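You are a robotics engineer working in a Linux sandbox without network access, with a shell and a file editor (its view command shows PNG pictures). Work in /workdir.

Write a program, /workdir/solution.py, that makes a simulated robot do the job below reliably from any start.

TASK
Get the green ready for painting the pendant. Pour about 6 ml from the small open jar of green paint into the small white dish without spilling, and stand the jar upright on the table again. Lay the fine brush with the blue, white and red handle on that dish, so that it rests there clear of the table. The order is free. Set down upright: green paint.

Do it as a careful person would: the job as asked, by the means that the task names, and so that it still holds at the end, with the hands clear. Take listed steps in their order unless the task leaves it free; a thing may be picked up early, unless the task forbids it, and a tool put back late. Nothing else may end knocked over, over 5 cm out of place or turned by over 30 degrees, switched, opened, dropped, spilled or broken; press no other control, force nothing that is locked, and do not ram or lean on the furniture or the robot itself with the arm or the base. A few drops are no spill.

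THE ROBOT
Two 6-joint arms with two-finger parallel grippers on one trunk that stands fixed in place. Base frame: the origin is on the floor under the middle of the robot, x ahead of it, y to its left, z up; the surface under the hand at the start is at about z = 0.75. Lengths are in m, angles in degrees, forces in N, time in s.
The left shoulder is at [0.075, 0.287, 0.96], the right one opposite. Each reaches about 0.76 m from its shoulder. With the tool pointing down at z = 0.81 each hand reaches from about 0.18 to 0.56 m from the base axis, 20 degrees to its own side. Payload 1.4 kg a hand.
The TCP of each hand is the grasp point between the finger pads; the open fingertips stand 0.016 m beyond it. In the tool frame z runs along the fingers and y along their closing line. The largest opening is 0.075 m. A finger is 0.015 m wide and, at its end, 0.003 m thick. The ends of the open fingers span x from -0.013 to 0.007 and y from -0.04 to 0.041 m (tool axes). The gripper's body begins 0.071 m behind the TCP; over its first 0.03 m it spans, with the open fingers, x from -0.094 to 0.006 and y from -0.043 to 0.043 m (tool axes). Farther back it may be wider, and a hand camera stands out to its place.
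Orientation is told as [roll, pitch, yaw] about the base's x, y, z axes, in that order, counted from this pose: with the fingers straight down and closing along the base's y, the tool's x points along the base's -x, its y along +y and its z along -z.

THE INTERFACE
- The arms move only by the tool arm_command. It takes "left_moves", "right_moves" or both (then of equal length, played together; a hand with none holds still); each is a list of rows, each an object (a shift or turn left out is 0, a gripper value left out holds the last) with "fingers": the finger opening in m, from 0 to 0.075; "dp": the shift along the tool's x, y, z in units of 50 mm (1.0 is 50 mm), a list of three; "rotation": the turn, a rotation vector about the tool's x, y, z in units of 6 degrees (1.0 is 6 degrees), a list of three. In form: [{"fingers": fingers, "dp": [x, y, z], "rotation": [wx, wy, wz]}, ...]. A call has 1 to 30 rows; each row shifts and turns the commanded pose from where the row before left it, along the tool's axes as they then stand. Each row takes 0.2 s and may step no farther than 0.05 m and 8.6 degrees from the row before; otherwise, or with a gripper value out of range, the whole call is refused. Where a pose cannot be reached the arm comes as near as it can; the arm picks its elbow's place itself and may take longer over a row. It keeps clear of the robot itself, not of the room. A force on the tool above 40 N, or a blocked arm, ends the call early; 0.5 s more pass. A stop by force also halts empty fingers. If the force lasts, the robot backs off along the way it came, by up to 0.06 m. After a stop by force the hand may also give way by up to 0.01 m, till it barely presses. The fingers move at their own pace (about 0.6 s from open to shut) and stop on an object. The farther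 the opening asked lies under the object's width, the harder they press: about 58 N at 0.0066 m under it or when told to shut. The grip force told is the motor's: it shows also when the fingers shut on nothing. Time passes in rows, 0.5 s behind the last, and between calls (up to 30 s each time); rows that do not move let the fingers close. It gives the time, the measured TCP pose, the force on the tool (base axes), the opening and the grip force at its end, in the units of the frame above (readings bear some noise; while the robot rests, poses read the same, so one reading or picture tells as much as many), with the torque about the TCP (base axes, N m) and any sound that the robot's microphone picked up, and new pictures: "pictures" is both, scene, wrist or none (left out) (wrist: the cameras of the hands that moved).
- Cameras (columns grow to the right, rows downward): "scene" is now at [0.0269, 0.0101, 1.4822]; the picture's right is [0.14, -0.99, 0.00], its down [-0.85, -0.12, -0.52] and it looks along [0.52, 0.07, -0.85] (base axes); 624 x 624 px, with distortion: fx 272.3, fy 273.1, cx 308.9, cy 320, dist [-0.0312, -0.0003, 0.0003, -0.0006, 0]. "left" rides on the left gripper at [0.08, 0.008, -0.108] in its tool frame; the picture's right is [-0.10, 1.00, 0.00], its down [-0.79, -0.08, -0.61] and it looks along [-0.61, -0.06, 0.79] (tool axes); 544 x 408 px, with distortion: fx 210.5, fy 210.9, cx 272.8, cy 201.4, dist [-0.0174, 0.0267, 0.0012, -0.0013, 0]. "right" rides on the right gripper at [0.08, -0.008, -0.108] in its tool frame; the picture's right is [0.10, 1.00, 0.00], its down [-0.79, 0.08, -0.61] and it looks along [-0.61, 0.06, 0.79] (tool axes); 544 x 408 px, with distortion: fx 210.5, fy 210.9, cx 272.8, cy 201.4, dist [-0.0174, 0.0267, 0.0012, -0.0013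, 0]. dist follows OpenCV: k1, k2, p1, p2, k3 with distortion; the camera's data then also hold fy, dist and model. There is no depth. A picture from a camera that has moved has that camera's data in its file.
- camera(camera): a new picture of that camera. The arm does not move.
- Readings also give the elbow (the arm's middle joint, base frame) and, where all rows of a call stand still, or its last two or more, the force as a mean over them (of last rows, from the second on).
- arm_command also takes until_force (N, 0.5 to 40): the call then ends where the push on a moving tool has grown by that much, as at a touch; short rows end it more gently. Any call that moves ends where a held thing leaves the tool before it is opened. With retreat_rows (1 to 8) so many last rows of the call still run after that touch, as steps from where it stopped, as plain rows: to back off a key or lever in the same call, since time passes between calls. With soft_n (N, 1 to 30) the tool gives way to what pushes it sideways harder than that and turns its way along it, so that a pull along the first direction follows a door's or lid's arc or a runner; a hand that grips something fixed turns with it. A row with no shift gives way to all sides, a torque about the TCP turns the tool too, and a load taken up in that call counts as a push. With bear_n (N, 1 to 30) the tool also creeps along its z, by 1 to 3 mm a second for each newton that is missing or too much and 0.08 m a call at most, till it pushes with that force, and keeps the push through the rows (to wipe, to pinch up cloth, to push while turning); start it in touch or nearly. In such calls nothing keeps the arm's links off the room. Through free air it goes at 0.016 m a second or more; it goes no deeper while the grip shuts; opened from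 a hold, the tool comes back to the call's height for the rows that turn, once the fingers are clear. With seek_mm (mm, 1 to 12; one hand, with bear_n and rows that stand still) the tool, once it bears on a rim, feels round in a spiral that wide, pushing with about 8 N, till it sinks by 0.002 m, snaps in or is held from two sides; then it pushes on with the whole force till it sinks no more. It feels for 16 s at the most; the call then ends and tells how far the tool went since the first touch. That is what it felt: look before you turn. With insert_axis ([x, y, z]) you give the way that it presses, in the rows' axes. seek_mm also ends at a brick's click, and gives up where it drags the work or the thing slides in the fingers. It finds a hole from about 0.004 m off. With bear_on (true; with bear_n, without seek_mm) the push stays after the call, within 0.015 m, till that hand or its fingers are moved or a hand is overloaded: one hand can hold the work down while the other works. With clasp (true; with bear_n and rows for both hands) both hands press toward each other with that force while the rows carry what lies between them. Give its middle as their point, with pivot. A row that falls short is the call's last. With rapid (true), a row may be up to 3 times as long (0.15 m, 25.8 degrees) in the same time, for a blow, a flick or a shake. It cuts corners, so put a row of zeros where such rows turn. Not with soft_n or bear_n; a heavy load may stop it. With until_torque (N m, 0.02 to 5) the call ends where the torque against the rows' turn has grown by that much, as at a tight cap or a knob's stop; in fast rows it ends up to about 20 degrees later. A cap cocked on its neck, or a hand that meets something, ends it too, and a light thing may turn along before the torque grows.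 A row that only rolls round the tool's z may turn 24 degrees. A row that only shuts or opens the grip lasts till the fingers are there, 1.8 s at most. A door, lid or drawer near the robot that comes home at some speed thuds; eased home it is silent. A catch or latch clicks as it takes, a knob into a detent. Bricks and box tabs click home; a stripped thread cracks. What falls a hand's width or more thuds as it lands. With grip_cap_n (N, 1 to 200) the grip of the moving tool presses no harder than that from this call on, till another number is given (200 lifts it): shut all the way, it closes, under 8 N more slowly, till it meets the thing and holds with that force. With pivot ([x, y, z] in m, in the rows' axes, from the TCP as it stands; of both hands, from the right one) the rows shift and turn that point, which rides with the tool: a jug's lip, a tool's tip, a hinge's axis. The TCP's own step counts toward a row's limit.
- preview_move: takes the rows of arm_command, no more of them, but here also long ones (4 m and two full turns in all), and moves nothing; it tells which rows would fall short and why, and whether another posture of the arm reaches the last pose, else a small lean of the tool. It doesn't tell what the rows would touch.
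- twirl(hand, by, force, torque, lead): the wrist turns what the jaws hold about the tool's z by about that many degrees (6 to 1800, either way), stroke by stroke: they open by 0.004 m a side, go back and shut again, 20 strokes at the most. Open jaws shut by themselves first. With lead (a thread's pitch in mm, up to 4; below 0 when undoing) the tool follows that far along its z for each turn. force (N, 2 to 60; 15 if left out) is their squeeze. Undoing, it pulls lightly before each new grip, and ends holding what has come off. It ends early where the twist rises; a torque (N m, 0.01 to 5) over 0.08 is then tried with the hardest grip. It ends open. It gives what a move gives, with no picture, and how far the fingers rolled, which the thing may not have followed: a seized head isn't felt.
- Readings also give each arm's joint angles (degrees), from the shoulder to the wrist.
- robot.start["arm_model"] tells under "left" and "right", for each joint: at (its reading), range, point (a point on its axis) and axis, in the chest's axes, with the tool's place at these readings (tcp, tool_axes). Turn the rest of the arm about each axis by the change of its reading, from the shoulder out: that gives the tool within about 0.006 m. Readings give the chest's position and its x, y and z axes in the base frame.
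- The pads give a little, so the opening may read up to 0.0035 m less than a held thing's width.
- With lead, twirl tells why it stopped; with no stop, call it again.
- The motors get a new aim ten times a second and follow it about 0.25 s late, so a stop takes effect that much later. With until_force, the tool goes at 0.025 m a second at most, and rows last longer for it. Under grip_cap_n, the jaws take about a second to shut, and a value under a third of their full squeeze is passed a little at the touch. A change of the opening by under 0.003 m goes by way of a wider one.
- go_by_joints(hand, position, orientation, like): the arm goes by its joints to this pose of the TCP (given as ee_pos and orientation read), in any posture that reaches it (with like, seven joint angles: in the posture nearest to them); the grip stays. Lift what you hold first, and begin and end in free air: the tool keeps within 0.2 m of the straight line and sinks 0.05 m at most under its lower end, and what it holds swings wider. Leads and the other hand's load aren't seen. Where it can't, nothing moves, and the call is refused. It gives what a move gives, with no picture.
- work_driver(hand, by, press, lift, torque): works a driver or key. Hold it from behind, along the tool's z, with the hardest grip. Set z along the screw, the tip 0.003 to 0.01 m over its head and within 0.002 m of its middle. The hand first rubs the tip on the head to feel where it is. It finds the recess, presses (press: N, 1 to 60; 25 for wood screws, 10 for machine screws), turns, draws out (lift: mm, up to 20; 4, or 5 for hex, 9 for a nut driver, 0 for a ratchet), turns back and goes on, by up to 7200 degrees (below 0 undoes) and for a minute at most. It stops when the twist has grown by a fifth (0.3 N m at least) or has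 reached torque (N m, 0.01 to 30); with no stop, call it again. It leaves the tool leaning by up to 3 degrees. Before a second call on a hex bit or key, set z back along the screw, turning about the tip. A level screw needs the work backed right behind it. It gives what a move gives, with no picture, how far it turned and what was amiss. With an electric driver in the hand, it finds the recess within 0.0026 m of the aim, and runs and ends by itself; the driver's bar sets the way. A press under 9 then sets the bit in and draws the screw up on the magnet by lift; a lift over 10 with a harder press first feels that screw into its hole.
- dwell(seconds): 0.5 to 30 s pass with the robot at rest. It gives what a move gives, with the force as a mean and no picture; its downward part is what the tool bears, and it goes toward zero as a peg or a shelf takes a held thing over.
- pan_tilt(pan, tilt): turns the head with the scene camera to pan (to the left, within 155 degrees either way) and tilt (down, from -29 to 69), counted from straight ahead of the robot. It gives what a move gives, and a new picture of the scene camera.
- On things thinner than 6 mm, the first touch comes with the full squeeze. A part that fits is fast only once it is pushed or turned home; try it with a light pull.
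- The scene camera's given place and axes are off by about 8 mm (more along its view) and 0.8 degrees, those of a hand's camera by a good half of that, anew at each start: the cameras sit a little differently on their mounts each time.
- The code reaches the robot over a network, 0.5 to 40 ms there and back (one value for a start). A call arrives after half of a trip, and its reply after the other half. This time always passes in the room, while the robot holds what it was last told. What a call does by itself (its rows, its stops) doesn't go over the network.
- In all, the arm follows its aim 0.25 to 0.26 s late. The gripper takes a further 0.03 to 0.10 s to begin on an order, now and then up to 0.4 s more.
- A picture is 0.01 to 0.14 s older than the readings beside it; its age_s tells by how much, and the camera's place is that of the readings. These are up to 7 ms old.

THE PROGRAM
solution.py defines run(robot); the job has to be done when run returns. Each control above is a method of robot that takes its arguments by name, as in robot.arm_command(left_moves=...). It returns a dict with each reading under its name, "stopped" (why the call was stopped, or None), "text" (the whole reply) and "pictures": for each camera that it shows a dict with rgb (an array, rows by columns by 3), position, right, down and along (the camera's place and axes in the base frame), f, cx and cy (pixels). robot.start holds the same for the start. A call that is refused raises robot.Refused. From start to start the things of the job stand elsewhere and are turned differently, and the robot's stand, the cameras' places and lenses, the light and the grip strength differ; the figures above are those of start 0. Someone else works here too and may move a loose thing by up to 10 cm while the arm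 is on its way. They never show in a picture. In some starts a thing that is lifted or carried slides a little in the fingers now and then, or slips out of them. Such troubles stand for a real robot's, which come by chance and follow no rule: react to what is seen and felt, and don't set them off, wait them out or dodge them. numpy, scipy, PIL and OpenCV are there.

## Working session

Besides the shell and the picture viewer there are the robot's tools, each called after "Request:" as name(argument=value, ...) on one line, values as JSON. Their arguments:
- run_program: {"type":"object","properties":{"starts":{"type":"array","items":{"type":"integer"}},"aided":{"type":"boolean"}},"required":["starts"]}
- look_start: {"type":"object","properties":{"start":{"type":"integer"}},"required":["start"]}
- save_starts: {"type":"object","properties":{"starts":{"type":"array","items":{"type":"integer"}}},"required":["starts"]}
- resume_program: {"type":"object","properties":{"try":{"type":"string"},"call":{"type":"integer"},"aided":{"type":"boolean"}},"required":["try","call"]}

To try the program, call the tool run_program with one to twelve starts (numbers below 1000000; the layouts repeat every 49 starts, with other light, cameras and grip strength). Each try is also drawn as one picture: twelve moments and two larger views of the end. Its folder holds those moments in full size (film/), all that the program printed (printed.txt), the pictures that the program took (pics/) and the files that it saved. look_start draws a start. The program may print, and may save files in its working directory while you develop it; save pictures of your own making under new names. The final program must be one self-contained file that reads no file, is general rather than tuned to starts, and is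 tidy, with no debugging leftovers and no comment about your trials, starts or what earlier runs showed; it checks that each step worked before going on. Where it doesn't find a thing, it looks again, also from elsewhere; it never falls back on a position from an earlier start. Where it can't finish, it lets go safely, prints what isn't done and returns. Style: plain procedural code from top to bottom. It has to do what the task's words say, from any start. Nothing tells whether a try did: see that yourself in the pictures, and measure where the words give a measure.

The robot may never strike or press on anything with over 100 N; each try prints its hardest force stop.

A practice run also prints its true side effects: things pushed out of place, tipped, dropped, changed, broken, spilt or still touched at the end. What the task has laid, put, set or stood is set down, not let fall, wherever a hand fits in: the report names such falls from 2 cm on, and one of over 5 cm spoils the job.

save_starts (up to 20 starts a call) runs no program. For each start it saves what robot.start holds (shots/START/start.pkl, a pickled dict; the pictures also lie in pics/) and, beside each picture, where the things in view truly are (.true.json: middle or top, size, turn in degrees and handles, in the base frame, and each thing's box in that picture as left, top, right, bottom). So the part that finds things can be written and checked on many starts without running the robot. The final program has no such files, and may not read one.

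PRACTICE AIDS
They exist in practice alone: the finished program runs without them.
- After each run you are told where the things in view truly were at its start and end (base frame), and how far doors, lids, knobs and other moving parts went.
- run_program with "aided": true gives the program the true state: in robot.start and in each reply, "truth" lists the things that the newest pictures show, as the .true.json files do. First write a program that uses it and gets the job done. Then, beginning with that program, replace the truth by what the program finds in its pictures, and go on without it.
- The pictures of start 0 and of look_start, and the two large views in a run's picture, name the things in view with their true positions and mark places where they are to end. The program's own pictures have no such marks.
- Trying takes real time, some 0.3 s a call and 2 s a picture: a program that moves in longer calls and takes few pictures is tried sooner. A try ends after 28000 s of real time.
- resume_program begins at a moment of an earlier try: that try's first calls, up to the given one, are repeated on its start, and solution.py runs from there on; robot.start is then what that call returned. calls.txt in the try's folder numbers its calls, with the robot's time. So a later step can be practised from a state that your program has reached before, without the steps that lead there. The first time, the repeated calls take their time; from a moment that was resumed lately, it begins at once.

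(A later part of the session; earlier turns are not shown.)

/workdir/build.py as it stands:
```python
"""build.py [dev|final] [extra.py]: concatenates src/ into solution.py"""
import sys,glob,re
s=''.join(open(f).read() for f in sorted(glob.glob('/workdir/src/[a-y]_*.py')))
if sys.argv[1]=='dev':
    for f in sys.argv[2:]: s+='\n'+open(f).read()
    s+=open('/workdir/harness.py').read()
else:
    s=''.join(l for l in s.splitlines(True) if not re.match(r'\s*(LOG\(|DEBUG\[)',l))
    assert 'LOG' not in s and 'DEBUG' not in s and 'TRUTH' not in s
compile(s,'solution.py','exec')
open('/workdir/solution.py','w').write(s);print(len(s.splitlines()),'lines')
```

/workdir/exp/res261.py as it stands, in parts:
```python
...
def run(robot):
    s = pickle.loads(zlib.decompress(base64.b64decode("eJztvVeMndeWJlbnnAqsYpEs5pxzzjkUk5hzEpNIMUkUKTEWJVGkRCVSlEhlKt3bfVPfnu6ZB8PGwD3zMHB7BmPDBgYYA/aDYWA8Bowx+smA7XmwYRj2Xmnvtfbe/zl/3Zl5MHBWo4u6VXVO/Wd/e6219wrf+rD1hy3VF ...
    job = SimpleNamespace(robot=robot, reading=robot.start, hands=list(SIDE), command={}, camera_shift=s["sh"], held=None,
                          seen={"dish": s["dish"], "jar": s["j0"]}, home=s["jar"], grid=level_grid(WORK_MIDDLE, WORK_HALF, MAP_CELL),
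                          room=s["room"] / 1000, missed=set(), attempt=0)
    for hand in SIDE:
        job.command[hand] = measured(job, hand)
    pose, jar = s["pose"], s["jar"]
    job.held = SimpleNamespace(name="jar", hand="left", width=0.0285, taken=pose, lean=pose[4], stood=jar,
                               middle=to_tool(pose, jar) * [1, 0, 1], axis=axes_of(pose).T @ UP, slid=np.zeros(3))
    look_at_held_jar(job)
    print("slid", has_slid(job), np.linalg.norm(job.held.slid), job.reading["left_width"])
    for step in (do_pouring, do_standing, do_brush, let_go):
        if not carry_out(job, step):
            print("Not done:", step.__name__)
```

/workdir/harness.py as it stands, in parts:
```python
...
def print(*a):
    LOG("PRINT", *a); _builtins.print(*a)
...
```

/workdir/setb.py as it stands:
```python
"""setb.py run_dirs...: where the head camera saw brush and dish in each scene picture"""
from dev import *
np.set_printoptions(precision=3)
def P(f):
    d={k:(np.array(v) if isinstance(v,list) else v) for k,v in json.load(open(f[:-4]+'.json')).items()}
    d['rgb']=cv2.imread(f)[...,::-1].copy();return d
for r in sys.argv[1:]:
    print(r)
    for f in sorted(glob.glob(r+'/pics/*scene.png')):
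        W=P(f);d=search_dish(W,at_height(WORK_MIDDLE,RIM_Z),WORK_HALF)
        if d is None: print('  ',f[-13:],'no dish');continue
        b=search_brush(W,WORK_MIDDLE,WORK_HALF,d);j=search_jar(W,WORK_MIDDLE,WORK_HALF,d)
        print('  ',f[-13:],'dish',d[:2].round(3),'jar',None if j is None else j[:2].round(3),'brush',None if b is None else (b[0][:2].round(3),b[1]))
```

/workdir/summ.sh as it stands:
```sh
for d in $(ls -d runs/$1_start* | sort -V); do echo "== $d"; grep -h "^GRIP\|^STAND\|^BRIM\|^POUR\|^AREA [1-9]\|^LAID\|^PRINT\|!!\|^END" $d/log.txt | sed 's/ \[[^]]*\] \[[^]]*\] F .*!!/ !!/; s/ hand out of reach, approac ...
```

```bash
cd /workdir && grep -v "pv " runs/060_start261/log.txt | head -16 | cut -c1-150; sh summ.sh 060 120; python - <<'EOF'
import glob,re,numpy as np
for d in sorted(glob.glob('/workdir/runs/0[2-6]*_start*/log.txt')):
    w0=None;ws=[]
    def fin():
        if w0 and ws and (w0<25 or min(ws)<25): print(d.split('/')[-2],w0,'min',min(ws),'first low at #',n0,'CAUGHT' if min(ws)<min(25,w0-3) else '')
    for l in open(d):
        m=re.search(r'#(\d+) .* w (\S+) ',l)
        if m: last=round(float(m[2])*1000,1);n=m[1]
        if l.startswith('GRIP'): fin();w0=last;ws=[];n0=None
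        if l.startswith('held jar'):
            ws.append(last)
            if last<25 and w0 and n0 is None: n0=n
    fin()
EOF
for r in 057_start269 040_start48; do ls runs/$r/pics | grep png | head -22 | tr '\n' ' '; echo; done
```

```text
   #1 t=33.6 lP 1 [0.598 0.0198 0.8027] [0.3 -48.6 -39.9] F [5.5 -2.2 -1.5] w 0.0209 58.4
held jar [0.023 0.0015 0.0229] 0.5157 0.03075 truth [[0.6 0.026 0.769] -179 4]
PRINT slid True 0.03075 0.0209
   #2 t=35.1 l 1 [0.5988 0.0196 0.803] [0.3 -48.8 -39.9] F [2.9 -1.4 -1.7] w 0.0208 57.7
   #3 t=35.9 l 1 [0.5993 0.0193 0.8036] [0.4 -49 -40] F [0.1 0.3 0] w 0.0208 57.8
   #4 t=36.6 l 1 [0.6014 0.0186 0.8044] [0.6 -49.5 -40.1] F [2.5 -0.7 1.1] w 0.0208 58.1
   #5 t=37.3 l 1 [0.6019 0.019 0.805] [0.8 -49.8 -40.2] F [0.7 0.5 0.9] w 0.0208 57.5
   #6 t=38.0 l 1 [0.6021 0.0181 0.8041] [0.8 -49.9 -40.3] F [-2.8 0.8 2.7] w 0.0208 57.9
   #7 t=38.7 l 1 [0.6015 0.0193 0.8037] [0.6 -49.6 -40.1] F [-4.2 2.2 -0.4] w 0.0208 58.3
STAND [0.6045 0.019 0.7714] dz 0.0009861
   #8 t=40.5 l 3 [0.6012 0.0195 0.8034] [0.6 -49.5 -40.1] F [0 0.1 -0.2] w 0.0598 0
   #9 t=42.0 l 5 [0.5874 0.0255 0.8428] [0.7 -49.9 -40.1] F [9 -4.5 -3.1] w 0.0598 0
   #10 t=42.7 lP 1 [0.5873 0.0256 0.8424] [0.6 -49.9 -40] F [5.3 -1.5 -1.9] w 0.0598 0.1
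fit_jar [0.6011 0.0242 0.7739] 0.7018 truth [[0.604 0.025 0.768] -179 0]
   #11 t=45.1 l 3 [0.5877 0.0265 0.842] [0.6 -49.9 -40] F [0.6 -0.1 1] w 0.0697 0
   #12 t=48.6 l 15 [0.335 0.4421 1.012] [-1.8 -50.3 1.8] F [1.4 -1.2 -2.6] w 0.0697 0
== runs/060_start261
PRINT slid True 0.03075 0.0209
STAND [0.6045 0.019 0.7714] dz 0.0009861
GRIP 0.0285 57.4 [0.0024 -0 0.0026] 43.2
BRIM [-0.0016 -0.0022 0.0021] 0.6339
POUR 43.2 109.4 [[0.302 0.065 0.844] 6 109] [[0.299 0.076 0.763] -99 0]
AREA 1390
STAND [0.6439 0.0826 0.7703] dz -0.0009205
PRINT Setback: the brush is not where it was expected
LAID [0.002 0.0015 0.0025]
END calls 219 clock 251.2 real 317.6
021_start1 19.7 min 18.7 first low at # 37 
025_start8 24.9 min 24.9 first low at # 61 
034_start35 27.6 min 21.5 first low at # 47 CAUGHT
034_start35 26.4 min 23.8 first low at # 113 
036_start57 24.9 min 24.9 first low at # 58 
036_start86 27.8 min 24.5 first low at # 66 CAUGHT
037_start76 27.8 min 23.9 first low at # 210 CAUGHT
039_start106 24.4 min 24.4 first low at # 58 
039_start129 28.5 min 23.4 first low at # 57 CAUGHT
044_start146 28.6 min 23.5 first low at # 52 CAUGHT
044_start146 27.7 min 23.0 first low at # 117 CAUGHT
044_start155 24.2 min 24.2 first low at # 56 
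055_start243 24.9 min 24.9 first low at # 45 
058_start106 24.3 min 24.3 first low at # 53 
058_start106 28.7 min 24.7 first low at # 120 CAUGHT
058_start155 24.2 min 24.2 first low at # 68 
000_left.png 000_right.png 000_scene.png 002_left.png 005_right.png 006_scene.png 050_left.png 060_left.png 065_left.png 069_left.png 075_left.png 077_left.png 090_left.png 095_scene.png 125_left.png 130_left.png 134_left.png 138_left.png 142_left.png 145_left.png 148_left.png 155_left.png 
000_left.png 000_right.png 000_scene.png 002_left.png 005_right.png 006_scene.png 033_left.png 043_left.png 048_left.png 052_left.png 058_left.png 066_scene.png 093_left.png 098_scene.png 125_left.png 130_scene.png 158_left.png 163_scene.png 191_left.png 205_left.png 211_scene.png 237_left.png 
```

```bash
cd /workdir && show(){ echo "== $1"; grep -v "pv " runs/$1/log.txt | awk -v a=$2 -v b=$3 '/^   #/{n=substr($1,2)+0} n>=a&&n<=b' | grep "P 1 \|held jar\|GRIP\|STAND\|PRINT" | sed 's/ F \[[^]]*\]//' | cut -c1-130; }; show 058_start106 108 126; show 036_start86 58 70; show 037_start76 200 214
```

```text
== 058_start106
   #111 t=70.7 lP 1 [0.6319 0.0755 0.7826] [0.5 -44.5 -22.2] w 0.0655 0
   #115 t=72.7 lP 1 [0.6316 0.0752 0.777] [0.5 -44.1 -22.2] w 0.0655 0.1
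GRIP 0.0287 58.7 [0.0017 -0 0.002] 44.2
   #120 t=78.2 lP 1 [0.6227 0.0793 0.8069] [0.7 -43.7 -22.6] w 0.0247 58.5
held jar [0.0153 -0.0002 0.0111] 0.6804 0.01634 truth [[0.625 0.086 0.779] 115 4]
== 036_start86
GRIP 0.0278 52.8 [0.0058 -0 0.0013] 43.9
   #62 t=29.3 lP 1 [0.5445 0.0235 0.8054] [0.2 -43.5 -14.6] w 0.0278 52.6
held jar [0.0065 -0.001 0.0013] 0.6709 0.001183 truth [[0.547 0.033 0.79] 98 1]
   #64 t=32.4 lP 1 [0.4722 0.0214 0.8027] [0.5 -43.1 -23.7] w 0.0278 52.7
held jar [0.0069 -0.0006 0.0006] 0.5451 0.0004557 truth [[0.474 0.03 0.789] 89 1]
   #66 t=35.5 lP 1 [0.4067 0.0268 0.7957] [0.8 -43.3 -33.8] w 0.0245 53.4
held jar [0.0148 -0.0003 0.0109] 0.6808 0.01221 truth [[0.408 0.035 0.769] 79 0]
PRINT Setback: the jar has slid in the fingers
   #69 t=38.1 lP 1 [0.4046 0.0267 0.8059] [0.3 -43.8 -22.6] w 0.0245 52.8
held jar [0.0158 -0.0007 0.0093] 0.6692 0.01227 truth [[0.406 0.035 0.779] 89 0]
== 037_start76
   #201 t=100.1 lP 1 [0.6191 0.003 0.7744] [-0.3 -44.3 -58.3] w 0.0649 0
   #205 t=102.2 lP 1 [0.6167 0.0007 0.7711] [-0.4 -44.2 -58.3] w 0.0649 0
GRIP 0.0278 57.6 [0.0045 0 -0.0022] 44
   #210 t=107.5 lP 1 [0.6066 0.0032 0.7926] [-1.4 -43.5 -57.3] w 0.0239 58
held jar [0.019 0.0002 0.0086] 0.5902 0.01812 truth [[0.603 0.007 0.769] -27 3]
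   #212 t=110.8 lP 1 [0.5347 0.0023 0.8188] [-1.9 -43.3 -53.3] w 0.024 58.3
held jar [0.0184 0.0002 0.0143] 0.6656 0.002085 truth [[0.531 0.005 0.796] -23 4]
   #214 t=114.0 lP 1 [0.467 0.0082 0.8217] [-1.7 -43 -49.4] w 0.024 58.1
held jar [0.0181 0.0003 0.0146] 0.6543 0.001954 truth [[0.464 0.01 0.799] -19 4]
```

```bash
cd /workdir
sed 's/for step in (do_pouring, do_standing, do_brush, let_go)/job.room -= 0.01\n    for step in (let_go, do_standing, let_go)/' exp/res261.py > exp/res261b.py && python build.py dev exp/res261b.py
```

```text
1292 lines
```

Request:
resume_program(try="057_start261", call=47, aided=true)

```text
start 261: the program ran to its end; ended at 102 s after 82 calls; force stops 0; side effects: none; picture: runs/061_start261/film.png
truly, at the start (base frame, m): green paint jar middle [0.679, 0.03, 0.768], turned -176.0 degrees; mixing dish middle [0.299, 0.076, 0.763], turned -99.0 degrees; work table top [0.765, 0.05, 0.75], turned -90.0 degrees; fine paint brush middle [0.374, -0.081, 0.753], turned -127.0 degrees; wooden liner brush middle [0.515, -0.295, 0.753], turned 103.0 degrees; half-painted pendant middle [0.55, 0.048, 0.751], turned -90.0 degrees; green paint jar lid middle [0.602, -0.047, 0.755], turned -90.0 degrees; blue paint jar middle [0.625, -0.225, 0.768], turned -80.0 degrees; cotton bud middle [0.585, -0.31, 0.752], turned 70.0 degrees; cotton bud middle [0.608, -0.335, 0.752], turned 81.0 degrees
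truly, at the end (base frame, m): green paint jar middle [0.618, 0.023, 0.768], turned -179.0 degrees; mixing dish middle [0.299, 0.076, 0.763], turned -99.0 degrees; work table top [0.765, 0.05, 0.75], turned -90.0 degrees; fine paint brush middle [0.374, -0.081, 0.753], turned -127.0 degrees; flat paint brush middle [0.505, 0.385, 0.754], turned -98.0 degrees; sponge middle [0.53, -0.45, 0.766]; resin brush middle [0.538, 0.385, 0.753], turned -94.0 degrees; yellow pendant middle [0.58, 0.61, 0.805], turned -90.0 degrees; wooden liner brush middle [0.515, -0.295, 0.753], turned 103.0 degrees; banding wheel middle [0.58, 0.61, 0.798], turned to -0.0 degrees (shut 0.0, open 360.0); pencil middle [0.48, 0.67, 0.754], turned -86.0 degrees; banding wheel base middle [0.58, 0.61, 0.768], turned -90.0 degrees; cotton bud middle [0.585, -0.31, 0.752], turned 70.0 degrees; necklace middle [0.622, -0.412, 0.752], turned -90.0 degrees; cotton bud middle [0.608, -0.335, 0.752], turned 81.0 degrees; blue paint jar lid middle [0.625, -0.225, 0.785], turned -80.0 degrees
truly, parts that move: banding wheel turns from 0 (shut) to 360 (open) degrees: -0 at the start, -0 to -0 on the way, -0 at the end
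slid True 0.030747170071520082 0.0209
```

```bash
cd /workdir && sh summ.sh 061 100; python build.py final && cp solution.py old/final7.py && awk 'length>120' solution.py; diff old/final6.py solution.py
```

```text
== runs/061_start261
PRINT slid True 0.03075 0.0209
STAND [0.6038 0.0191 0.7707] dz 0.0002876
GRIP 0.0271 57.8 [0.0067 -0 0.0019] 44.4
STAND [0.6123 0.0219 0.7715] dz 0.0007057
END calls 82 clock 101.7 real 94.86
1200 lines
39a40
> NECK_WIDTH = 0.025  # a narrower grip is on the jar's neck
689,690c690,695
<     jar, quality = fit_jar(picture, from_tool(pose, held.middle), axes_of(pose) @ held.axis, 0.018)
<     if quality > 0.45:
---
>     expected, axis = from_tool(pose, held.middle), axes_of(pose) @ held.axis
>     fits = [fit_jar(picture, expected, axis, 0.018)]
>     if fits[0][1] < 0.5:  # it may have slid a long way
>         fits.append(fit_jar(picture, expected - 0.025 * axis, axis, 0.018))
>     jar, quality = max(fits, key=lambda entry: entry[1])
>     if quality > 0.35:
694c699
<     blank(picture["clear"], jar_outline(picture, from_tool(pose, held.middle), axes_of(pose) @ held.axis))
---
>     blank(picture["clear"], jar_outline(picture, from_tool(pose, held.middle), axis))
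697a703,707
> def caught_by_neck(job):
>     """Whether the jar has slid so far that the fingers have closed from its body on to its neck."""
>     return job.reading[job.held.hand + "_width"] < min(NECK_WIDTH, job.held.width - 0.003)
> 
> 
699c709
<     return np.linalg.norm(job.held.slid) > SLIDE_LIMIT
---
>     return np.linalg.norm(job.held.slid) > SLIDE_LIMIT or caught_by_neck(job)
714,716c724,726
<     hand, had_slid = job.held.hand, has_slid(job)
<     path = [job.command[hand], *swing(job, hand, job.command[hand], goal, 0.02)]
<     for first in range(0, len(path) - 1, 3):
---
>     hand, had_slid, was_caught = job.held.hand, has_slid(job), caught_by_neck(job)
>     path = [job.command[hand], *swing(job, hand, job.command[hand], goal, 0.03)]
>     for leg in zip(path, path[1:]):
718,720c728,729
<         stride = np.interp(max(gap(pose, shoulder(job, hand)) for pose in path[first:first + 4]),
<                            [0.62, 0.7], [0.015, 0.005])
<         move(job, hand, [moved(carrying_pose(job, pose), sag * UP) for pose in path[first:first + 4]], stride)
---
>         stride = np.interp(max(gap(pose, shoulder(job, hand)) for pose in leg), [0.62, 0.7], [0.015, 0.005])
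>         move(job, hand, [moved(carrying_pose(job, pose), sag * UP) for pose in leg], stride)
722c731
<         if has_slid(job) and not had_slid:
---
>         if (has_slid(job) and not had_slid) or (caught_by_neck(job) and not was_caught):
809c818,821
<     """Carry the held jar to a free spot and lower it till it touches; tell where it is then."""
---
>     """Carry the held jar to a free spot and lower it till it touches; tell where it is then.
> 
>     A jar caught by its neck is barely held, so it goes straight down unless the dish is under it.
>     """
811,814c823,827
<     pose = standing_pose(job, takers)
<     if gap(pose, job.command[hand]) > 0.03:
<         carry_jar(job, pose)
<     move(job, hand, [at_height(pose, min(pose[2] + 0.016, job.command[hand][2]))])
---
>     if not caught_by_neck(job) or gap(job.command[hand], job.seen["dish"]) < DISH_RADIUS + 0.03:
>         pose = standing_pose(job, takers)
>         if gap(pose, job.command[hand]) > 0.03:
>             carry_jar(job, pose)
>         move(job, hand, [at_height(pose, min(pose[2] + 0.016, job.command[hand][2]))])
826c839
<     if jar[2] > job.held.stood[2] + 0.004:  # something lies under it
---
>     if jar[2] > job.held.stood[2] + 0.004 and not caught_by_neck(job):  # something lies under it
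984c997
<         if hand in pourers and job.held.lean < POURING_LEAN + 1 and job.held.width > 0.025 and not has_slid(job):
---
>         if hand in pourers and job.held.lean < POURING_LEAN + 1 and job.held.width > NECK_WIDTH and not has_slid(job):
992,995c1005,1007
<     """Stand the jar up; if it is out of the hand already, see that it stands."""
<     if job.held:
<         stand_jar(job)
<     else:
---
>     """Stand the jar up; if it is out of the hand already, see that it stands where the table was bare."""
>     if not job.held:
>         bare = job.grid[job.room > 0.02]
997c1009,1013
<         face_jar(job, *choose_hand(job, []))
---
>         hand, grip = choose_hand(job, [])
>         if np.any(gap(bare, face_jar(job, hand, grip)) < MAP_CELL):
>             return
>         take_jar(job, hand, grip)
>     stand_jar(job)
1172a1189
>     grid = level_grid(WORK_MIDDLE, WORK_HALF, MAP_CELL)
1174,1175c1191
<                           seen={}, home=None, grid=level_grid(WORK_MIDDLE, WORK_HALF, MAP_CELL), room=None,
<                           missed=set(), attempt=0)
---
>                           seen={}, home=None, grid=grid, room=np.ones(grid.shape[:2]), missed=set(), attempt=0)
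```

Request:
run_program(starts=[258,260,262,264,266,268,270,272,275,276,278,279], aided=false)

```text
start 258: the program ran to its end; ended at 198 s after 238 calls; force stops 0; side effects: none; picture: runs/062_start258/film.png
truly, at the start (base frame, m): green paint jar middle [0.44, -0.045, 0.768], turned -95.0 degrees; mixing dish middle [0.413, 0.156, 0.763], turned 29.0 degrees; work table top [0.715, 0.0, 0.75], turned -90.0 degrees; fine paint brush middle [0.246, -0.052, 0.753], turned 77.0 degrees; wooden liner brush middle [0.465, -0.345, 0.753], turned 103.0 degrees; sponge middle [0.48, -0.5, 0.766]; cotton bud middle [0.535, -0.36, 0.752], turned 70.0 degrees; cotton bud middle [0.558, -0.385, 0.752], turned 81.0 degrees; flat paint brush middle [0.455, 0.335, 0.754], turned -98.0 degrees; necklace middle [0.572, -0.462, 0.752], turned -90.0 degrees; blue paint jar lid middle [0.575, -0.275, 0.785], turned -80.0 degrees; resin brush middle [0.488, 0.335, 0.753], turned -94.0 degrees; blue paint jar middle [0.575, -0.275, 0.768], turned -80.0 degrees; half-painted pendant middle [0.5, -0.001, 0.751], turned -90.0 degrees; water glass middle [0.65, -0.365, 0.787], turned -90.0 degrees
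truly, at the end (base frame, m): green paint jar middle [0.442, -0.05, 0.768], turned -95.0 degrees; mixing dish middle [0.413, 0.156, 0.763], turned 29.0 degrees; work table top [0.715, 0.0, 0.75], turned -90.0 degrees; fine paint brush middle [0.411, 0.156, 0.778], turned 135.0 degrees; sponge middle [0.48, -0.5, 0.766]; wooden liner brush middle [0.465, -0.345, 0.753], turned 103.0 degrees; flat paint brush middle [0.455, 0.335, 0.754], turned -98.0 degrees; yellow pendant middle [0.53, 0.56, 0.805], turned -90.0 degrees; banding wheel middle [0.53, 0.56, 0.798], turned to -0.0 degrees (shut 0.0, open 360.0); resin brush middle [0.488, 0.335, 0.753], turned -94.0 degrees; cotton bud middle [0.535, -0.36, 0.752], turned 70.0 degrees; pencil middle [0.43, 0.62, 0.754], turned -86.0 degrees; cotton bud middle [0.558, -0.385, 0.752], turned 81.0 degrees; banding wheel base middle [0.53, 0.56, 0.768], turned -90.0 degrees; necklace middle [0.572, -0.462, 0.752], turned -90.0 degrees; blue paint jar lid middle [0.575, -0.275, 0.785], turned -80.0 degrees
truly, parts that move: banding wheel turns from 0 (shut) to 360 (open) degrees: -0 at the start, -0 to -0 on the way, -0 at the end
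Setback: the brush is not where it was expected

start 260: the program ran to its end; ended at 175 s after 179 calls; force stops 0; side effects: none; picture: runs/062_start260/film.png
truly, at the start (base frame, m): green paint jar middle [0.598, 0.111, 0.768], turned 62.0 degrees; mixing dish middle [0.416, 0.124, 0.763], turned 84.0 degrees; work table top [0.715, 0.05, 0.75], turned -90.0 degrees; fine paint brush middle [0.396, -0.103, 0.753], turned 68.0 degrees; half-painted pendant middle [0.5, 0.049, 0.751], turned -90.0 degrees; wooden liner brush middle [0.465, -0.295, 0.753], turned 103.0 degrees; green paint jar lid middle [0.552, -0.047, 0.755], turned -90.0 degrees; blue paint jar lid middle [0.575, -0.225, 0.785], turned -80.0 degrees; blue paint jar middle [0.575, -0.225, 0.768], turned -80.0 degrees; flat paint brush middle [0.455, 0.385, 0.754], turned -98.0 degrees; cotton bud middle [0.535, -0.31, 0.752], turned 70.0 degrees; resin brush middle [0.488, 0.385, 0.753], turned -94.0 degrees; cotton bud middle [0.558, -0.335, 0.752], turned 81.0 degrees; red and white earring middle [0.647, -0.124, 0.751], turned 122.0 degrees; sponge middle [0.48, -0.45, 0.766]; water glass middle [0.65, -0.315, 0.787], turned -90.0 degrees
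truly, at the end (base frame, m): green paint jar middle [0.608, 0.105, 0.768], turned 61.0 degrees; mixing dish middle [0.416, 0.124, 0.763], turned 86.0 degrees; work table top [0.715, 0.05, 0.75], turned -90.0 degrees; fine paint brush middle [0.416, 0.12, 0.778], turned 123.0 degrees; sponge middle [0.48, -0.45, 0.766]; flat paint brush middle [0.455, 0.385, 0.754], turned -98.0 degrees; resin brush middle [0.488, 0.385, 0.753], turned -94.0 degrees; wooden liner brush middle [0.465, -0.295, 0.753], turned 103.0 degrees; yellow pendant middle [0.53, 0.61, 0.805], turned -90.0 degrees; banding wheel middle [0.53, 0.61, 0.798], turned to -0.0 degrees (shut 0.0, open 360.0); necklace middle [0.572, -0.412, 0.752], turned -90.0 degrees; cotton bud middle [0.535, -0.31, 0.752], turned 70.0 degrees; cotton bud middle [0.558, -0.335, 0.752], turned 81.0 degrees; banding wheel base middle [0.53, 0.61, 0.768], turned -90.0 degrees; pencil middle [0.43, 0.67, 0.754], turned -86.0 degrees; blue paint jar lid middle [0.575, -0.225, 0.785], turned -80.0 degrees
truly, parts that move: banding wheel turns from 0 (shut) to 360 (open) degrees: -0 at the start, -0 to -0 on the way, -0 at the end

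start 262: the program ran to its end; ended at 187 s after 202 calls; force stops 0; side effects: none; picture: runs/062_start262/film.png
truly, at the start (base frame, m): green paint jar middle [0.632, 0.036, 0.768], turned -93.0 degrees; mixing dish middle [0.255, 0.1, 0.763], turned 154.0 degrees; work table top [0.715, 0.1, 0.75], turned -90.0 degrees; fine paint brush middle [0.285, -0.09, 0.753], turned 134.0 degrees; sponge middle [0.48, -0.4, 0.766]; half-painted pendant middle [0.5, 0.099, 0.751], turned -90.0 degrees; flat paint brush middle [0.455, 0.435, 0.754], turned -98.0 degrees; wooden liner brush middle [0.465, -0.245, 0.753], turned 103.0 degrees; resin brush middle [0.488, 0.435, 0.753], turned -94.0 degrees; necklace middle [0.572, -0.362, 0.752], turned -90.0 degrees; cotton bud middle [0.535, -0.26, 0.752], turned 70.0 degrees; cotton bud middle [0.558, -0.285, 0.752], turned 81.0 degrees; green paint jar lid middle [0.552, 0.003, 0.755], turned -90.0 degrees; yellow paint jar lid middle [0.705, 0.228, 0.785], turned -68.0 degrees; yellow paint jar middle [0.705, 0.228, 0.768], turned -68.0 degrees; blue paint jar lid middle [0.575, -0.175, 0.785], turned -80.0 degrees
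truly, at the end (base frame, m): green paint jar middle [0.635, 0.03, 0.768], turned -101.0 degrees; mixing dish middle [0.255, 0.1, 0.763], turned 154.0 degrees; work table top [0.715, 0.1, 0.75], turned -90.0 degrees; fine paint brush middle [0.25, 0.098, 0.778], turned 156.0 degrees; flat paint brush middle [0.455, 0.435, 0.754], turned -98.0 degrees; resin brush middle [0.488, 0.435, 0.753], turned -94.0 degrees; sponge middle [0.48, -0.4, 0.766]; wooden liner brush middle [0.465, -0.245, 0.753], turned 103.0 degrees; banding wheel middle [0.53, 0.66, 0.798], turned to -0.0 degrees (shut 0.0, open 360.0); necklace middle [0.572, -0.362, 0.752], turned -90.0 degrees; cotton bud middle [0.535, -0.26, 0.752], turned 70.0 degrees; banding wheel base middle [0.53, 0.66, 0.768], turned -90.0 degrees; cotton bud middle [0.558, -0.285, 0.752], turned 81.0 degrees; pencil middle [0.43, 0.72, 0.754], turned -86.0 degrees; square pendant blank middle [0.65, 0.51, 0.752], turned -84.0 degrees; hair dryer switch middle [0.69, -0.474, 0.792], slid to -0.0 (shut 0.0, open 0.024)
truly, parts that move: banding wheel turns from 0 (shut) to 360 (open) degrees: -0 at the start, -0 to -0 on the way, -0 at the end; hair dryer switch slides from 0 (shut) to 24 (open) mm: -0 at the start, -0 to -0 on the way, -0 at the end

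start 264: the program ran to its end; ended at 194 s after 208 calls; force stops 0; side effects: none; picture: runs/062_start264/film.png
truly, at the start (base frame, m): green paint jar middle [0.65, 0.075, 0.768], turned -17.0 degrees; mixing dish middle [0.308, 0.102, 0.763], turned 117.0 degrees; work table top [0.715, 0.05, 0.75], turned -90.0 degrees; fine paint brush middle [0.204, -0.109, 0.753], turned 78.0 degrees; half-painted pendant middle [0.5, 0.049, 0.751], turned -90.0 degrees; flat paint brush middle [0.455, 0.385, 0.754], turned -98.0 degrees; resin brush middle [0.488, 0.385, 0.753], turned -94.0 degrees; green paint jar lid middle [0.552, -0.047, 0.755], turned -90.0 degrees; wooden liner brush middle [0.465, -0.295, 0.753], turned 103.0 degrees; blue paint jar lid middle [0.575, -0.225, 0.785], turned -80.0 degrees; blue paint jar middle [0.575, -0.225, 0.768], turned -80.0 degrees
truly, at the end (base frame, m): green paint jar middle [0.647, 0.075, 0.768], turned -18.0 degrees; mixing dish middle [0.308, 0.102, 0.763], turned 117.0 degrees; work table top [0.715, 0.05, 0.75], turned -90.0 degrees; fine paint brush middle [0.309, 0.106, 0.778], turned 150.0 degrees; sponge middle [0.48, -0.45, 0.766]; flat paint brush middle [0.455, 0.385, 0.754], turned -98.0 degrees; resin brush middle [0.488, 0.385, 0.753], turned -94.0 degrees; wooden liner brush middle [0.465, -0.295, 0.753], turned 103.0 degrees; yellow pendant middle [0.53, 0.61, 0.805], turned -90.0 degrees; banding wheel middle [0.53, 0.61, 0.798], turned to -0.0 degrees (shut 0.0, open 360.0); necklace middle [0.572, -0.412, 0.752], turned -90.0 degrees; cotton bud middle [0.535, -0.31, 0.752], turned 70.0 degrees; cotton bud middle [0.558, -0.335, 0.752], turned 81.0 degrees;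 pencil middle [0.43, 0.67, 0.754], turned -86.0 degrees; banding wheel base middle [0.53, 0.61, 0.768], turned -90.0 degrees; blue paint jar lid middle [0.575, -0.225, 0.785], turned -80.0 degrees
truly, parts that move: banding wheel turns from 0 (shut) to 360 (open) degrees: -0 at the start, -0 to -0 on the way, -0 at the end

start 266: the program ran to its end; ended at 242 s after 320 calls; force stops 0; side effects: none; picture: runs/062_start266/film.png
truly, at the start (base frame, m): green paint jar middle [0.654, -0.093, 0.768], turned 28.0 degrees; mixing dish middle [0.39, 0.247, 0.763], turned 88.0 degrees; work table top [0.765, 0.05, 0.75], turned -90.0 degrees; fine paint brush middle [0.312, -0.143, 0.753], turned -38.0 degrees; flat paint brush middle [0.505, 0.385, 0.754], turned -98.0 degrees; sponge middle [0.53, -0.45, 0.766]; resin brush middle [0.538, 0.385, 0.753], turned -94.0 degrees; wooden liner brush middle [0.515, -0.295, 0.753], turned 103.0 degrees; half-painted pendant middle [0.55, 0.049, 0.751], turned -90.0 degrees; cotton bud middle [0.585, -0.31, 0.752], turned 70.0 degrees; cotton bud middle [0.608, -0.335, 0.752], turned 81.0 degrees; necklace middle [0.622, -0.412, 0.752], turned -90.0 degrees; blue paint jar lid middle [0.625, -0.225, 0.785], turned -80.0 degrees; blue paint jar middle [0.625, -0.225, 0.768], turned -80.0 degrees
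truly, at the end (base frame, m): green paint jar middle [0.641, 0.099, 0.768], turned 23.0 degrees; mixing dish middle [0.39, 0.247, 0.763], turned 88.0 degrees; work table top [0.765, 0.05, 0.75], turned -90.0 degrees; fine paint brush middle [0.385, 0.246, 0.778], turned -22.0 degrees; sponge middle [0.53, -0.45, 0.766]; flat paint brush middle [0.505, 0.385, 0.754], turned -98.0 degrees; wooden liner brush middle [0.515, -0.295, 0.753], turned 103.0 degrees; resin brush middle [0.538, 0.385, 0.753], turned -94.0 degrees; yellow pendant middle [0.58, 0.61, 0.805], turned -90.0 degrees; banding wheel middle [0.58, 0.61, 0.798], turned to -0.0 degrees (shut 0.0, open 360.0); cotton bud middle [0.585, -0.31, 0.752], turned 70.0 degrees; necklace middle [0.622, -0.412, 0.752], turned -90.0 degrees; pencil middle [0.48, 0.67, 0.754], turned -86.0 degrees; cotton bud middle [0.608, -0.335, 0.752], turned 81.0 degrees; banding wheel base middle [0.58, 0.61, 0.768], turned -90.0 degrees; blue paint jar lid middle [0.625, -0.225, 0.785], turned -80.0 degrees
truly, parts that move: banding wheel turns from 0 (shut) to 360 (open) degrees: -0 at the start, -0 to -0 on the way, -0 at the end

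start 268: the program ran to its end; ended at 212 s after 207 calls; force stops 0; side effects: none; picture: runs/062_start268/film.png
truly, at the start (base frame, m): green paint jar middle [0.44, -0.143, 0.768], turned 100.0 degrees; mixing dish middle [0.35, 0.08, 0.763], turned 129.0 degrees; work table top [0.715, 0.0, 0.75], turned -90.0 degrees; fine paint brush middle [0.219, -0.102, 0.753], turned -98.0 degrees; half-painted pendant middle [0.5, -0.001, 0.751], turned -90.0 degrees; flat paint brush middle [0.455, 0.335, 0.754], turned -98.0 degrees; sponge middle [0.48, -0.5, 0.766]; resin brush middle [0.488, 0.335, 0.753], turned -94.0 degrees; wooden liner brush middle [0.465, -0.345, 0.753], turned 103.0 degrees; cotton bud middle [0.535, -0.36, 0.752], turned 70.0 degrees; green paint jar lid middle [0.552, -0.097, 0.755], turned -90.0 degrees; cotton bud middle [0.558, -0.385, 0.752], turned 81.0 degrees; necklace middle [0.572, -0.462, 0.752], turned -90.0 degrees; blue paint jar lid middle [0.575, -0.275, 0.785], turned -80.0 degrees; yellow paint jar lid middle [0.705, 0.128, 0.785], turned -68.0 degrees; yellow paint jar middle [0.705, 0.128, 0.768], turned -68.0 degrees
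truly, at the end (base frame, m): green paint jar middle [0.447, -0.144, 0.768], turned 100.0 degrees; mixing dish middle [0.35, 0.08, 0.763], turned 128.0 degrees; work table top [0.715, 0.0, 0.75], turned -90.0 degrees; fine paint brush middle [0.356, 0.078, 0.778], turned -34.0 degrees; flat paint brush middle [0.455, 0.335, 0.754], turned -98.0 degrees; sponge middle [0.48, -0.5, 0.766]; yellow pendant middle [0.53, 0.56, 0.805], turned -90.0 degrees; resin brush middle [0.488, 0.335, 0.753], turned -94.0 degrees; banding wheel middle [0.53, 0.56, 0.798], turned to -0.0 degrees (shut 0.0, open 360.0); wooden liner brush middle [0.465, -0.345, 0.753], turned 103.0 degrees; pencil middle [0.43, 0.62, 0.754], turned -86.0 degrees; banding wheel base middle [0.53, 0.56, 0.768], turned -90.0 degrees; cotton bud middle [0.535, -0.36, 0.752], turned 70.0 degrees; cotton bud middle [0.558, -0.385, 0.752], turned 81.0 degrees; necklace middle [0.572, -0.462, 0.752], turned -90.0 degrees; blue paint jar lid middle [0.575, -0.275, 0.785], turned -80.0 degrees
truly, parts that move: banding wheel turns from 0 (shut) to 360 (open) degrees: -0 at the start, -0 to -0 on the way, -0 at the end

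start 270: the program ran to its end; ended at 255 s after 267 calls; force stops 0; side effects: none; picture: runs/062_start270/film.png
truly, at the start (base frame, m): green paint jar middle [0.573, -0.053, 0.768], turned 20.0 degrees; mixing dish middle [0.298, 0.081, 0.763], turned -161.0 degrees; work table top [0.665, -0.05, 0.75], turned -90.0 degrees; fine paint brush middle [0.246, -0.219, 0.753], turned 37.0 degrees; half-painted pendant middle [0.45, -0.051, 0.751], turned -90.0 degrees; flat paint brush middle [0.405, 0.285, 0.754], turned -98.0 degrees; green paint jar lid middle [0.502, -0.147, 0.755], turned -90.0 degrees; resin brush middle [0.438, 0.285, 0.753], turned -94.0 degrees; blue paint jar lid middle [0.525, -0.325, 0.785], turned -80.0 degrees; blue paint jar middle [0.525, -0.325, 0.768], turned -80.0 degrees; wooden liner brush middle [0.415, -0.395, 0.753], turned 103.0 degrees; red and white earring middle [0.597, -0.224, 0.751], turned 122.0 degrees; yellow paint jar lid middle [0.655, 0.078, 0.785], turned -68.0 degrees; orange paint jar lid middle [0.664, 0.153, 0.785], turned -124.0 degrees; cotton bud middle [0.485, -0.41, 0.752], turned 70.0 degrees; yellow paint jar middle [0.655, 0.078, 0.768], turned -68.0 degrees
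truly, at the end (base frame, m): green paint jar middle [0.565, -0.047, 0.768], turned 25.0 degrees; mixing dish middle [0.298, 0.081, 0.763], turned -161.0 degrees; work table top [0.665, -0.05, 0.75], turned -90.0 degrees; fine paint brush middle [0.3, 0.08, 0.778], turned -35.0 degrees; yellow pendant middle [0.48, 0.51, 0.805], turned -90.0 degrees; banding wheel middle [0.48, 0.51, 0.798], turned to -0.0 degrees (shut 0.0, open 360.0); wooden liner brush middle [0.415, -0.395, 0.753], turned 103.0 degrees; sponge middle [0.43, -0.55, 0.766]; pencil middle [0.38, 0.57, 0.754], turned -86.0 degrees; cotton bud middle [0.485, -0.41, 0.752], turned 70.0 degrees; banding wheel base middle [0.48, 0.51, 0.768], turned -90.0 degrees; cotton bud middle [0.508, -0.435, 0.752], turned 81.0 degrees; blue paint jar lid middle [0.525, -0.325, 0.785], turned -80.0 degrees; flat paint brush middle [0.405, 0.285, 0.754], turned -98.0 degrees; necklace middle [0.522, -0.512, 0.752], turned -90.0 degrees; resin brush middle [0.438, 0.285, 0.753], turned -94.0 degrees
truly, parts that move: banding wheel turns from 0 (shut) to 360 (open) degrees: -0 at the start, -0 to -0 on the way, -0 at the end
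Setback: the jar has slid in the fingers

start 272: the program ran to its end; ended at 225 s after 261 calls; force stops 0; side effects: none; picture: runs/062_start272/film.png
truly, at the start (base frame, m): green paint jar middle [0.64, -0.035, 0.768], turned -36.0 degrees; mixing dish middle [0.253, 0.115, 0.763], turned 134.0 degrees; work table top [0.715, 0.05, 0.75], turned -90.0 degrees; fine paint brush middle [0.252, -0.117, 0.753], turned 42.0 degrees; sponge middle [0.48, -0.45, 0.766]; wooden liner brush middle [0.465, -0.295, 0.753], turned 103.0 degrees; half-painted pendant middle [0.5, 0.049, 0.751], turned -90.0 degrees; flat paint brush middle [0.455, 0.385, 0.754], turned -98.0 degrees; cotton bud middle [0.535, -0.31, 0.752], turned 70.0 degrees; necklace middle [0.572, -0.412, 0.752], turned -90.0 degrees; cotton bud middle [0.558, -0.335, 0.752], turned 81.0 degrees; resin brush middle [0.488, 0.385, 0.753], turned -94.0 degrees; green paint jar lid middle [0.552, -0.047, 0.755], turned -90.0 degrees; blue paint jar lid middle [0.575, -0.225, 0.785], turned -80.0 degrees; blue paint jar middle [0.575, -0.225, 0.768], turned -80.0 degrees; water glass middle [0.65, -0.315, 0.787], turned -90.0 degrees
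truly, at the end (base frame, m): green paint jar middle [0.642, -0.045, 0.768], turned -36.0 degrees; mixing dish middle [0.253, 0.115, 0.763], turned 134.0 degrees; work table top [0.715, 0.05, 0.75], turned -90.0 degrees; fine paint brush middle [0.25, 0.118, 0.778], turned 8.0 degrees; sponge middle [0.48, -0.45, 0.766]; flat paint brush middle [0.455, 0.385, 0.754], turned -98.0 degrees; resin brush middle [0.488, 0.385, 0.753], turned -94.0 degrees; wooden liner brush middle [0.465, -0.295, 0.753], turned 103.0 degrees; yellow pendant middle [0.53, 0.61, 0.805], turned -90.0 degrees; banding wheel middle [0.53, 0.61, 0.798], turned to -0.0 degrees (shut 0.0, open 360.0); necklace middle [0.572, -0.412, 0.752], turned -90.0 degrees; cotton bud middle [0.535, -0.31, 0.752], turned 70.0 degrees; cotton bud middle [0.558, -0.335, 0.752], turned 81.0 degrees; banding wheel base middle [0.53, 0.61, 0.768], turned -90.0 degrees; pencil middle [0.43, 0.67, 0.754], turned -86.0 degrees; blue paint jar lid middle [0.575, -0.225, 0.785], turned -80.0 degrees
truly, parts that move: banding wheel turns from 0 (shut) to 360 (open) degrees: -0 at the start, -0 to -0 on the way, -0 at the end
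Setback: the brush is not where it was expected

start 275: the program ran to its end; ended at 219 s after 224 calls; force stops 0; side effects: none; picture: runs/062_start275/film.png
truly, at the start (base frame, m): green paint jar middle [0.667, -0.113, 0.768], turned -101.0 degrees; mixing dish middle [0.462, -0.022, 0.763], turned 163.0 degrees; work table top [0.765, 0.0, 0.75], turned -90.0 degrees; fine paint brush middle [0.293, -0.089, 0.753], turned -36.0 degrees; half-painted pendant middle [0.55, -0.002, 0.751], turned -90.0 degrees; wooden liner brush middle [0.515, -0.345, 0.753], turned 103.0 degrees; green paint jar lid middle [0.602, -0.097, 0.755], turned -90.0 degrees; blue paint jar lid middle [0.625, -0.275, 0.785], turned -80.0 degrees; blue paint jar middle [0.625, -0.275, 0.768], turned -80.0 degrees; flat paint brush middle [0.505, 0.335, 0.754], turned -98.0 degrees; resin brush middle [0.538, 0.335, 0.753], turned -94.0 degrees
truly, at the end (base frame, m): green paint jar middle [0.67, -0.109, 0.768], turned -103.0 degrees; mixing dish middle [0.462, -0.022, 0.763], turned 163.0 degrees; work table top [0.765, 0.0, 0.75], turned -90.0 degrees; fine paint brush middle [0.461, -0.024, 0.778], turned 43.0 degrees; sponge middle [0.53, -0.5, 0.766]; wooden liner brush middle [0.515, -0.345, 0.753], turned 103.0 degrees; flat paint brush middle [0.505, 0.335, 0.754], turned -98.0 degrees; yellow pendant middle [0.58, 0.56, 0.805], turned -90.0 degrees; banding wheel middle [0.58, 0.56, 0.798], turned to -0.0 degrees (shut 0.0, open 360.0); resin brush middle [0.538, 0.335, 0.753], turned -94.0 degrees; pencil middle [0.48, 0.62, 0.754], turned -86.0 degrees; cotton bud middle [0.585, -0.36, 0.752], turned 70.0 degrees; cotton bud middle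 [0.608, -0.385, 0.752], turned 81.0 degrees; banding wheel base middle [0.58, 0.56, 0.768], turned -90.0 degrees; necklace middle [0.622, -0.462, 0.752], turned -90.0 degrees; blue paint jar lid middle [0.625, -0.275, 0.785], turned -80.0 degrees
truly, parts that move: banding wheel turns from 0 (shut) to 360 (open) degrees: -0 at the start, -0 to -0 on the way, -0 at the end
Setback: the jar is not standing where it was expected
Setback: the brush is not where it was expected

start 276: the program ran to its end; ended at 222 s after 217 calls; force stops 0; side effects: none; picture: runs/062_start276/film.png
truly, at the start (base frame, m): green paint jar middle [0.575, -0.191, 0.768], turned -164.0 degrees; mixing dish middle [0.35, 0.178, 0.763], turned 15.0 degrees; work table top [0.715, 0.0, 0.75], turned -90.0 degrees; fine paint brush middle [0.241, -0.149, 0.753], turned -117.0 degrees; sponge middle [0.48, -0.5, 0.766]; wooden liner brush middle [0.465, -0.345, 0.753], turned 103.0 degrees; flat paint brush middle [0.455, 0.335, 0.754], turned -98.0 degrees; cotton bud middle [0.535, -0.36, 0.752], turned 70.0 degrees; cotton bud middle [0.558, -0.385, 0.752], turned 81.0 degrees; necklace middle [0.572, -0.462, 0.752], turned -90.0 degrees; resin brush middle [0.488, 0.335, 0.753], turned -94.0 degrees; half-painted pendant middle [0.5, -0.001, 0.751], turned -90.0 degrees; blue paint jar lid middle [0.575, -0.275, 0.785], turned -80.0 degrees; blue paint jar middle [0.575, -0.275, 0.768], turned -80.0 degrees; water glass middle [0.65, -0.365, 0.787], turned -90.0 degrees
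truly, at the end (base frame, m): green paint jar middle [0.58, -0.184, 0.768], turned -164.0 degrees; mixing dish middle [0.35, 0.178, 0.763], turned 15.0 degrees; work table top [0.715, 0.0, 0.75], turned -90.0 degrees; fine paint brush middle [0.352, 0.186, 0.778], turned -81.0 degrees; flat paint brush middle [0.455, 0.335, 0.754], turned -98.0 degrees; yellow pendant middle [0.53, 0.56, 0.805], turned -90.0 degrees; banding wheel middle [0.53, 0.56, 0.798], turned to -0.0 degrees (shut 0.0, open 360.0); sponge middle [0.48, -0.5, 0.766]; resin brush middle [0.488, 0.335, 0.753], turned -94.0 degrees; wooden liner brush middle [0.465, -0.345, 0.753], turned 103.0 degrees; pencil middle [0.43, 0.62, 0.754], turned -86.0 degrees; banding wheel base middle [0.53, 0.56, 0.768], turned -90.0 degrees; cotton bud middle [0.535, -0.36, 0.752], turned 70.0 degrees; cotton bud middle [0.558, -0.385, 0.752], turned 81.0 degrees; necklace middle [0.572, -0.462, 0.752], turned -90.0 degrees; blue paint jar lid middle [0.575, -0.275, 0.785], turned -80.0 degrees
truly, parts that move: banding wheel turns from 0 (shut) to 360 (open) degrees: -0 at the start, -0 to -0 on the way, -0 at the end

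start 278: the program ran to its end; ended at 184 s after 173 calls; force stops 0; side effects: none; picture: runs/062_start278/film.png
truly, at the start (base frame, m): green paint jar middle [0.585, 0.023, 0.768], turned 157.0 degrees; mixing dish middle [0.342, 0.09, 0.763], turned 156.0 degrees; work table top [0.765, -0.05, 0.75], turned -90.0 degrees; fine paint brush middle [0.473, -0.077, 0.753], turned 102.0 degrees; flat paint brush middle [0.505, 0.285, 0.754], turned -98.0 degrees; resin brush middle [0.538, 0.285, 0.753], turned -94.0 degrees; half-painted pendant middle [0.55, -0.052, 0.751], turned -90.0 degrees; green paint jar lid middle [0.602, -0.147, 0.755], turned -90.0 degrees
truly, at the end (base frame, m): green paint jar middle [0.583, 0.019, 0.768], turned 156.0 degrees; mixing dish middle [0.342, 0.09, 0.763], turned 156.0 degrees; work table top [0.765, -0.05, 0.75], turned -90.0 degrees; fine paint brush middle [0.344, 0.095, 0.778], turned 144.0 degrees; wooden liner brush middle [0.515, -0.395, 0.753], turned 103.0 degrees; yellow pendant middle [0.58, 0.51, 0.805], turned -90.0 degrees; pencil middle [0.48, 0.57, 0.754], turned -86.0 degrees; sponge middle [0.53, -0.55, 0.766]; banding wheel middle [0.58, 0.51, 0.798], turned to -0.0 degrees (shut 0.0, open 360.0); flat paint brush middle [0.505, 0.285, 0.754], turned -98.0 degrees; cotton bud middle [0.585, -0.41, 0.752], turned 70.0 degrees; resin brush middle [0.538, 0.285, 0.753], turned -94.0 degrees; banding wheel base middle [0.58, 0.51, 0.768], turned -90.0 degrees; cotton bud middle [0.608, -0.435, 0.752], turned 81.0 degrees; blue paint jar lid middle [0.625, -0.325, 0.785], turned -80.0 degrees; necklace middle [0.622, -0.512, 0.752], turned -90.0 degrees
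truly, parts that move: banding wheel turns from 0 (shut) to 360 (open) degrees: -0 at the start, -0 to -0 on the way, -0 at the end

start 279: the program ran to its end; ended at 188 s after 175 calls; force stops 0; side effects: none; picture: runs/062_start279/film.png
truly, at the start (base frame, m): green paint jar middle [0.574, -0.035, 0.768], turned 45.0 degrees; mixing dish middle [0.361, 0.124, 0.763], turned 131.0 degrees; work table top [0.715, 0.0, 0.75], turned -90.0 degrees; fine paint brush middle [0.319, -0.222, 0.753], turned -112.0 degrees; half-painted pendant middle [0.5, -0.001, 0.751], turned -90.0 degrees; flat paint brush middle [0.455, 0.335, 0.754], turned -98.0 degrees; green paint jar lid middle [0.552, -0.097, 0.755], turned -90.0 degrees; resin brush middle [0.488, 0.335, 0.753], turned -94.0 degrees; wooden liner brush middle [0.465, -0.345, 0.753], turned 103.0 degrees; blue paint jar lid middle [0.575, -0.275, 0.785], turned -80.0 degrees; blue paint jar middle [0.575, -0.275, 0.768], turned -80.0 degrees
truly, at the end (base frame, m): green paint jar middle [0.581, -0.037, 0.768], turned 46.0 degrees; mixing dish middle [0.359, 0.124, 0.763], turned 126.0 degrees; work table top [0.715, 0.0, 0.75], turned -90.0 degrees; fine paint brush middle [0.368, 0.119, 0.778], turned -45.0 degrees; sponge middle [0.48, -0.5, 0.766]; wooden liner brush middle [0.465, -0.345, 0.753], turned 103.0 degrees; flat paint brush middle [0.455, 0.335, 0.754], turned -98.0 degrees; yellow pendant middle [0.53, 0.56, 0.805], turned -90.0 degrees; banding wheel middle [0.53, 0.56, 0.798], turned to -0.0 degrees (shut 0.0, open 360.0); resin brush middle [0.488, 0.335, 0.753], turned -94.0 degrees; pencil middle [0.43, 0.62, 0.754], turned -86.0 degrees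; cotton bud middle [0.535, -0.36, 0.752], turned 70.0 degrees; banding wheel base middle [0.53, 0.56, 0.768], turned -90.0 degrees; cotton bud middle [0.558, -0.385, 0.752], turned 81.0 degrees; necklace middle [0.572, -0.462, 0.752], turned -90.0 degrees; blue paint jar lid middle [0.575, -0.275, 0.785], turned -80.0 degrees
truly, parts that move: banding wheel turns from 0 (shut) to 360 (open) degrees: -0 at the start, -0 to -0 on the way, -0 at the end
```

```bash
cd /workdir; python check.py 062; python setb.py runs/062_start270 runs/062_start275
```

```text
258 1331.25 /093_left.png | dwells 2
260 1327.25 /082_left.png | dwells 2
262 1346.5 /109_left.png | dwells 2
264 1373.5 /093_left.png | dwells 2
266 1385.5 /208_left.png | dwells 2
268 1091.25 /091_left.png | dwells 4
270 1372.5 /178_left.png | dwells 2
272 1413.75 /122_left.png | dwells 2
275 1313.0 105_right.png | dwells 2
276 1359.0 128_right.png | dwells 2
278 1262.75 /089_left.png | dwells 2
279 1401.25 /085_left.png | dwells 2
runs/062_start270
   000_scene.png dish [0.3   0.078] jar [ 0.574 -0.048] brush (array([ 0.252, -0.219]), 39)
   006_scene.png dish [0.3   0.082] jar [ 0.577 -0.048] brush (array([ 0.255, -0.216]), 39)
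   093_scene.png dish [0.3   0.082] jar [ 0.595 -0.075] brush (array([ 0.254, -0.218]), 39)
   219_scene.png dish [0.302 0.08 ] jar [ 0.568 -0.042] brush (array([ 0.255, -0.216]), 39)
runs/062_start275
   000_scene.png no dish
   006_scene.png dish [ 0.444 -0.018] jar [ 0.652 -0.111] brush (array([ 0.277, -0.084]), 144)
   027_scene.png dish [ 0.444 -0.018] jar [ 0.652 -0.111] brush (array([ 0.277, -0.084]), 144)
   146_scene.png dish [ 0.444 -0.018] jar [ 0.655 -0.108] brush (array([ 0.277, -0.084]), 144)
   172_scene.png dish [ 0.444 -0.018] jar [ 0.655 -0.105] brush (array([ 0.318, -0.017]), 144)
```

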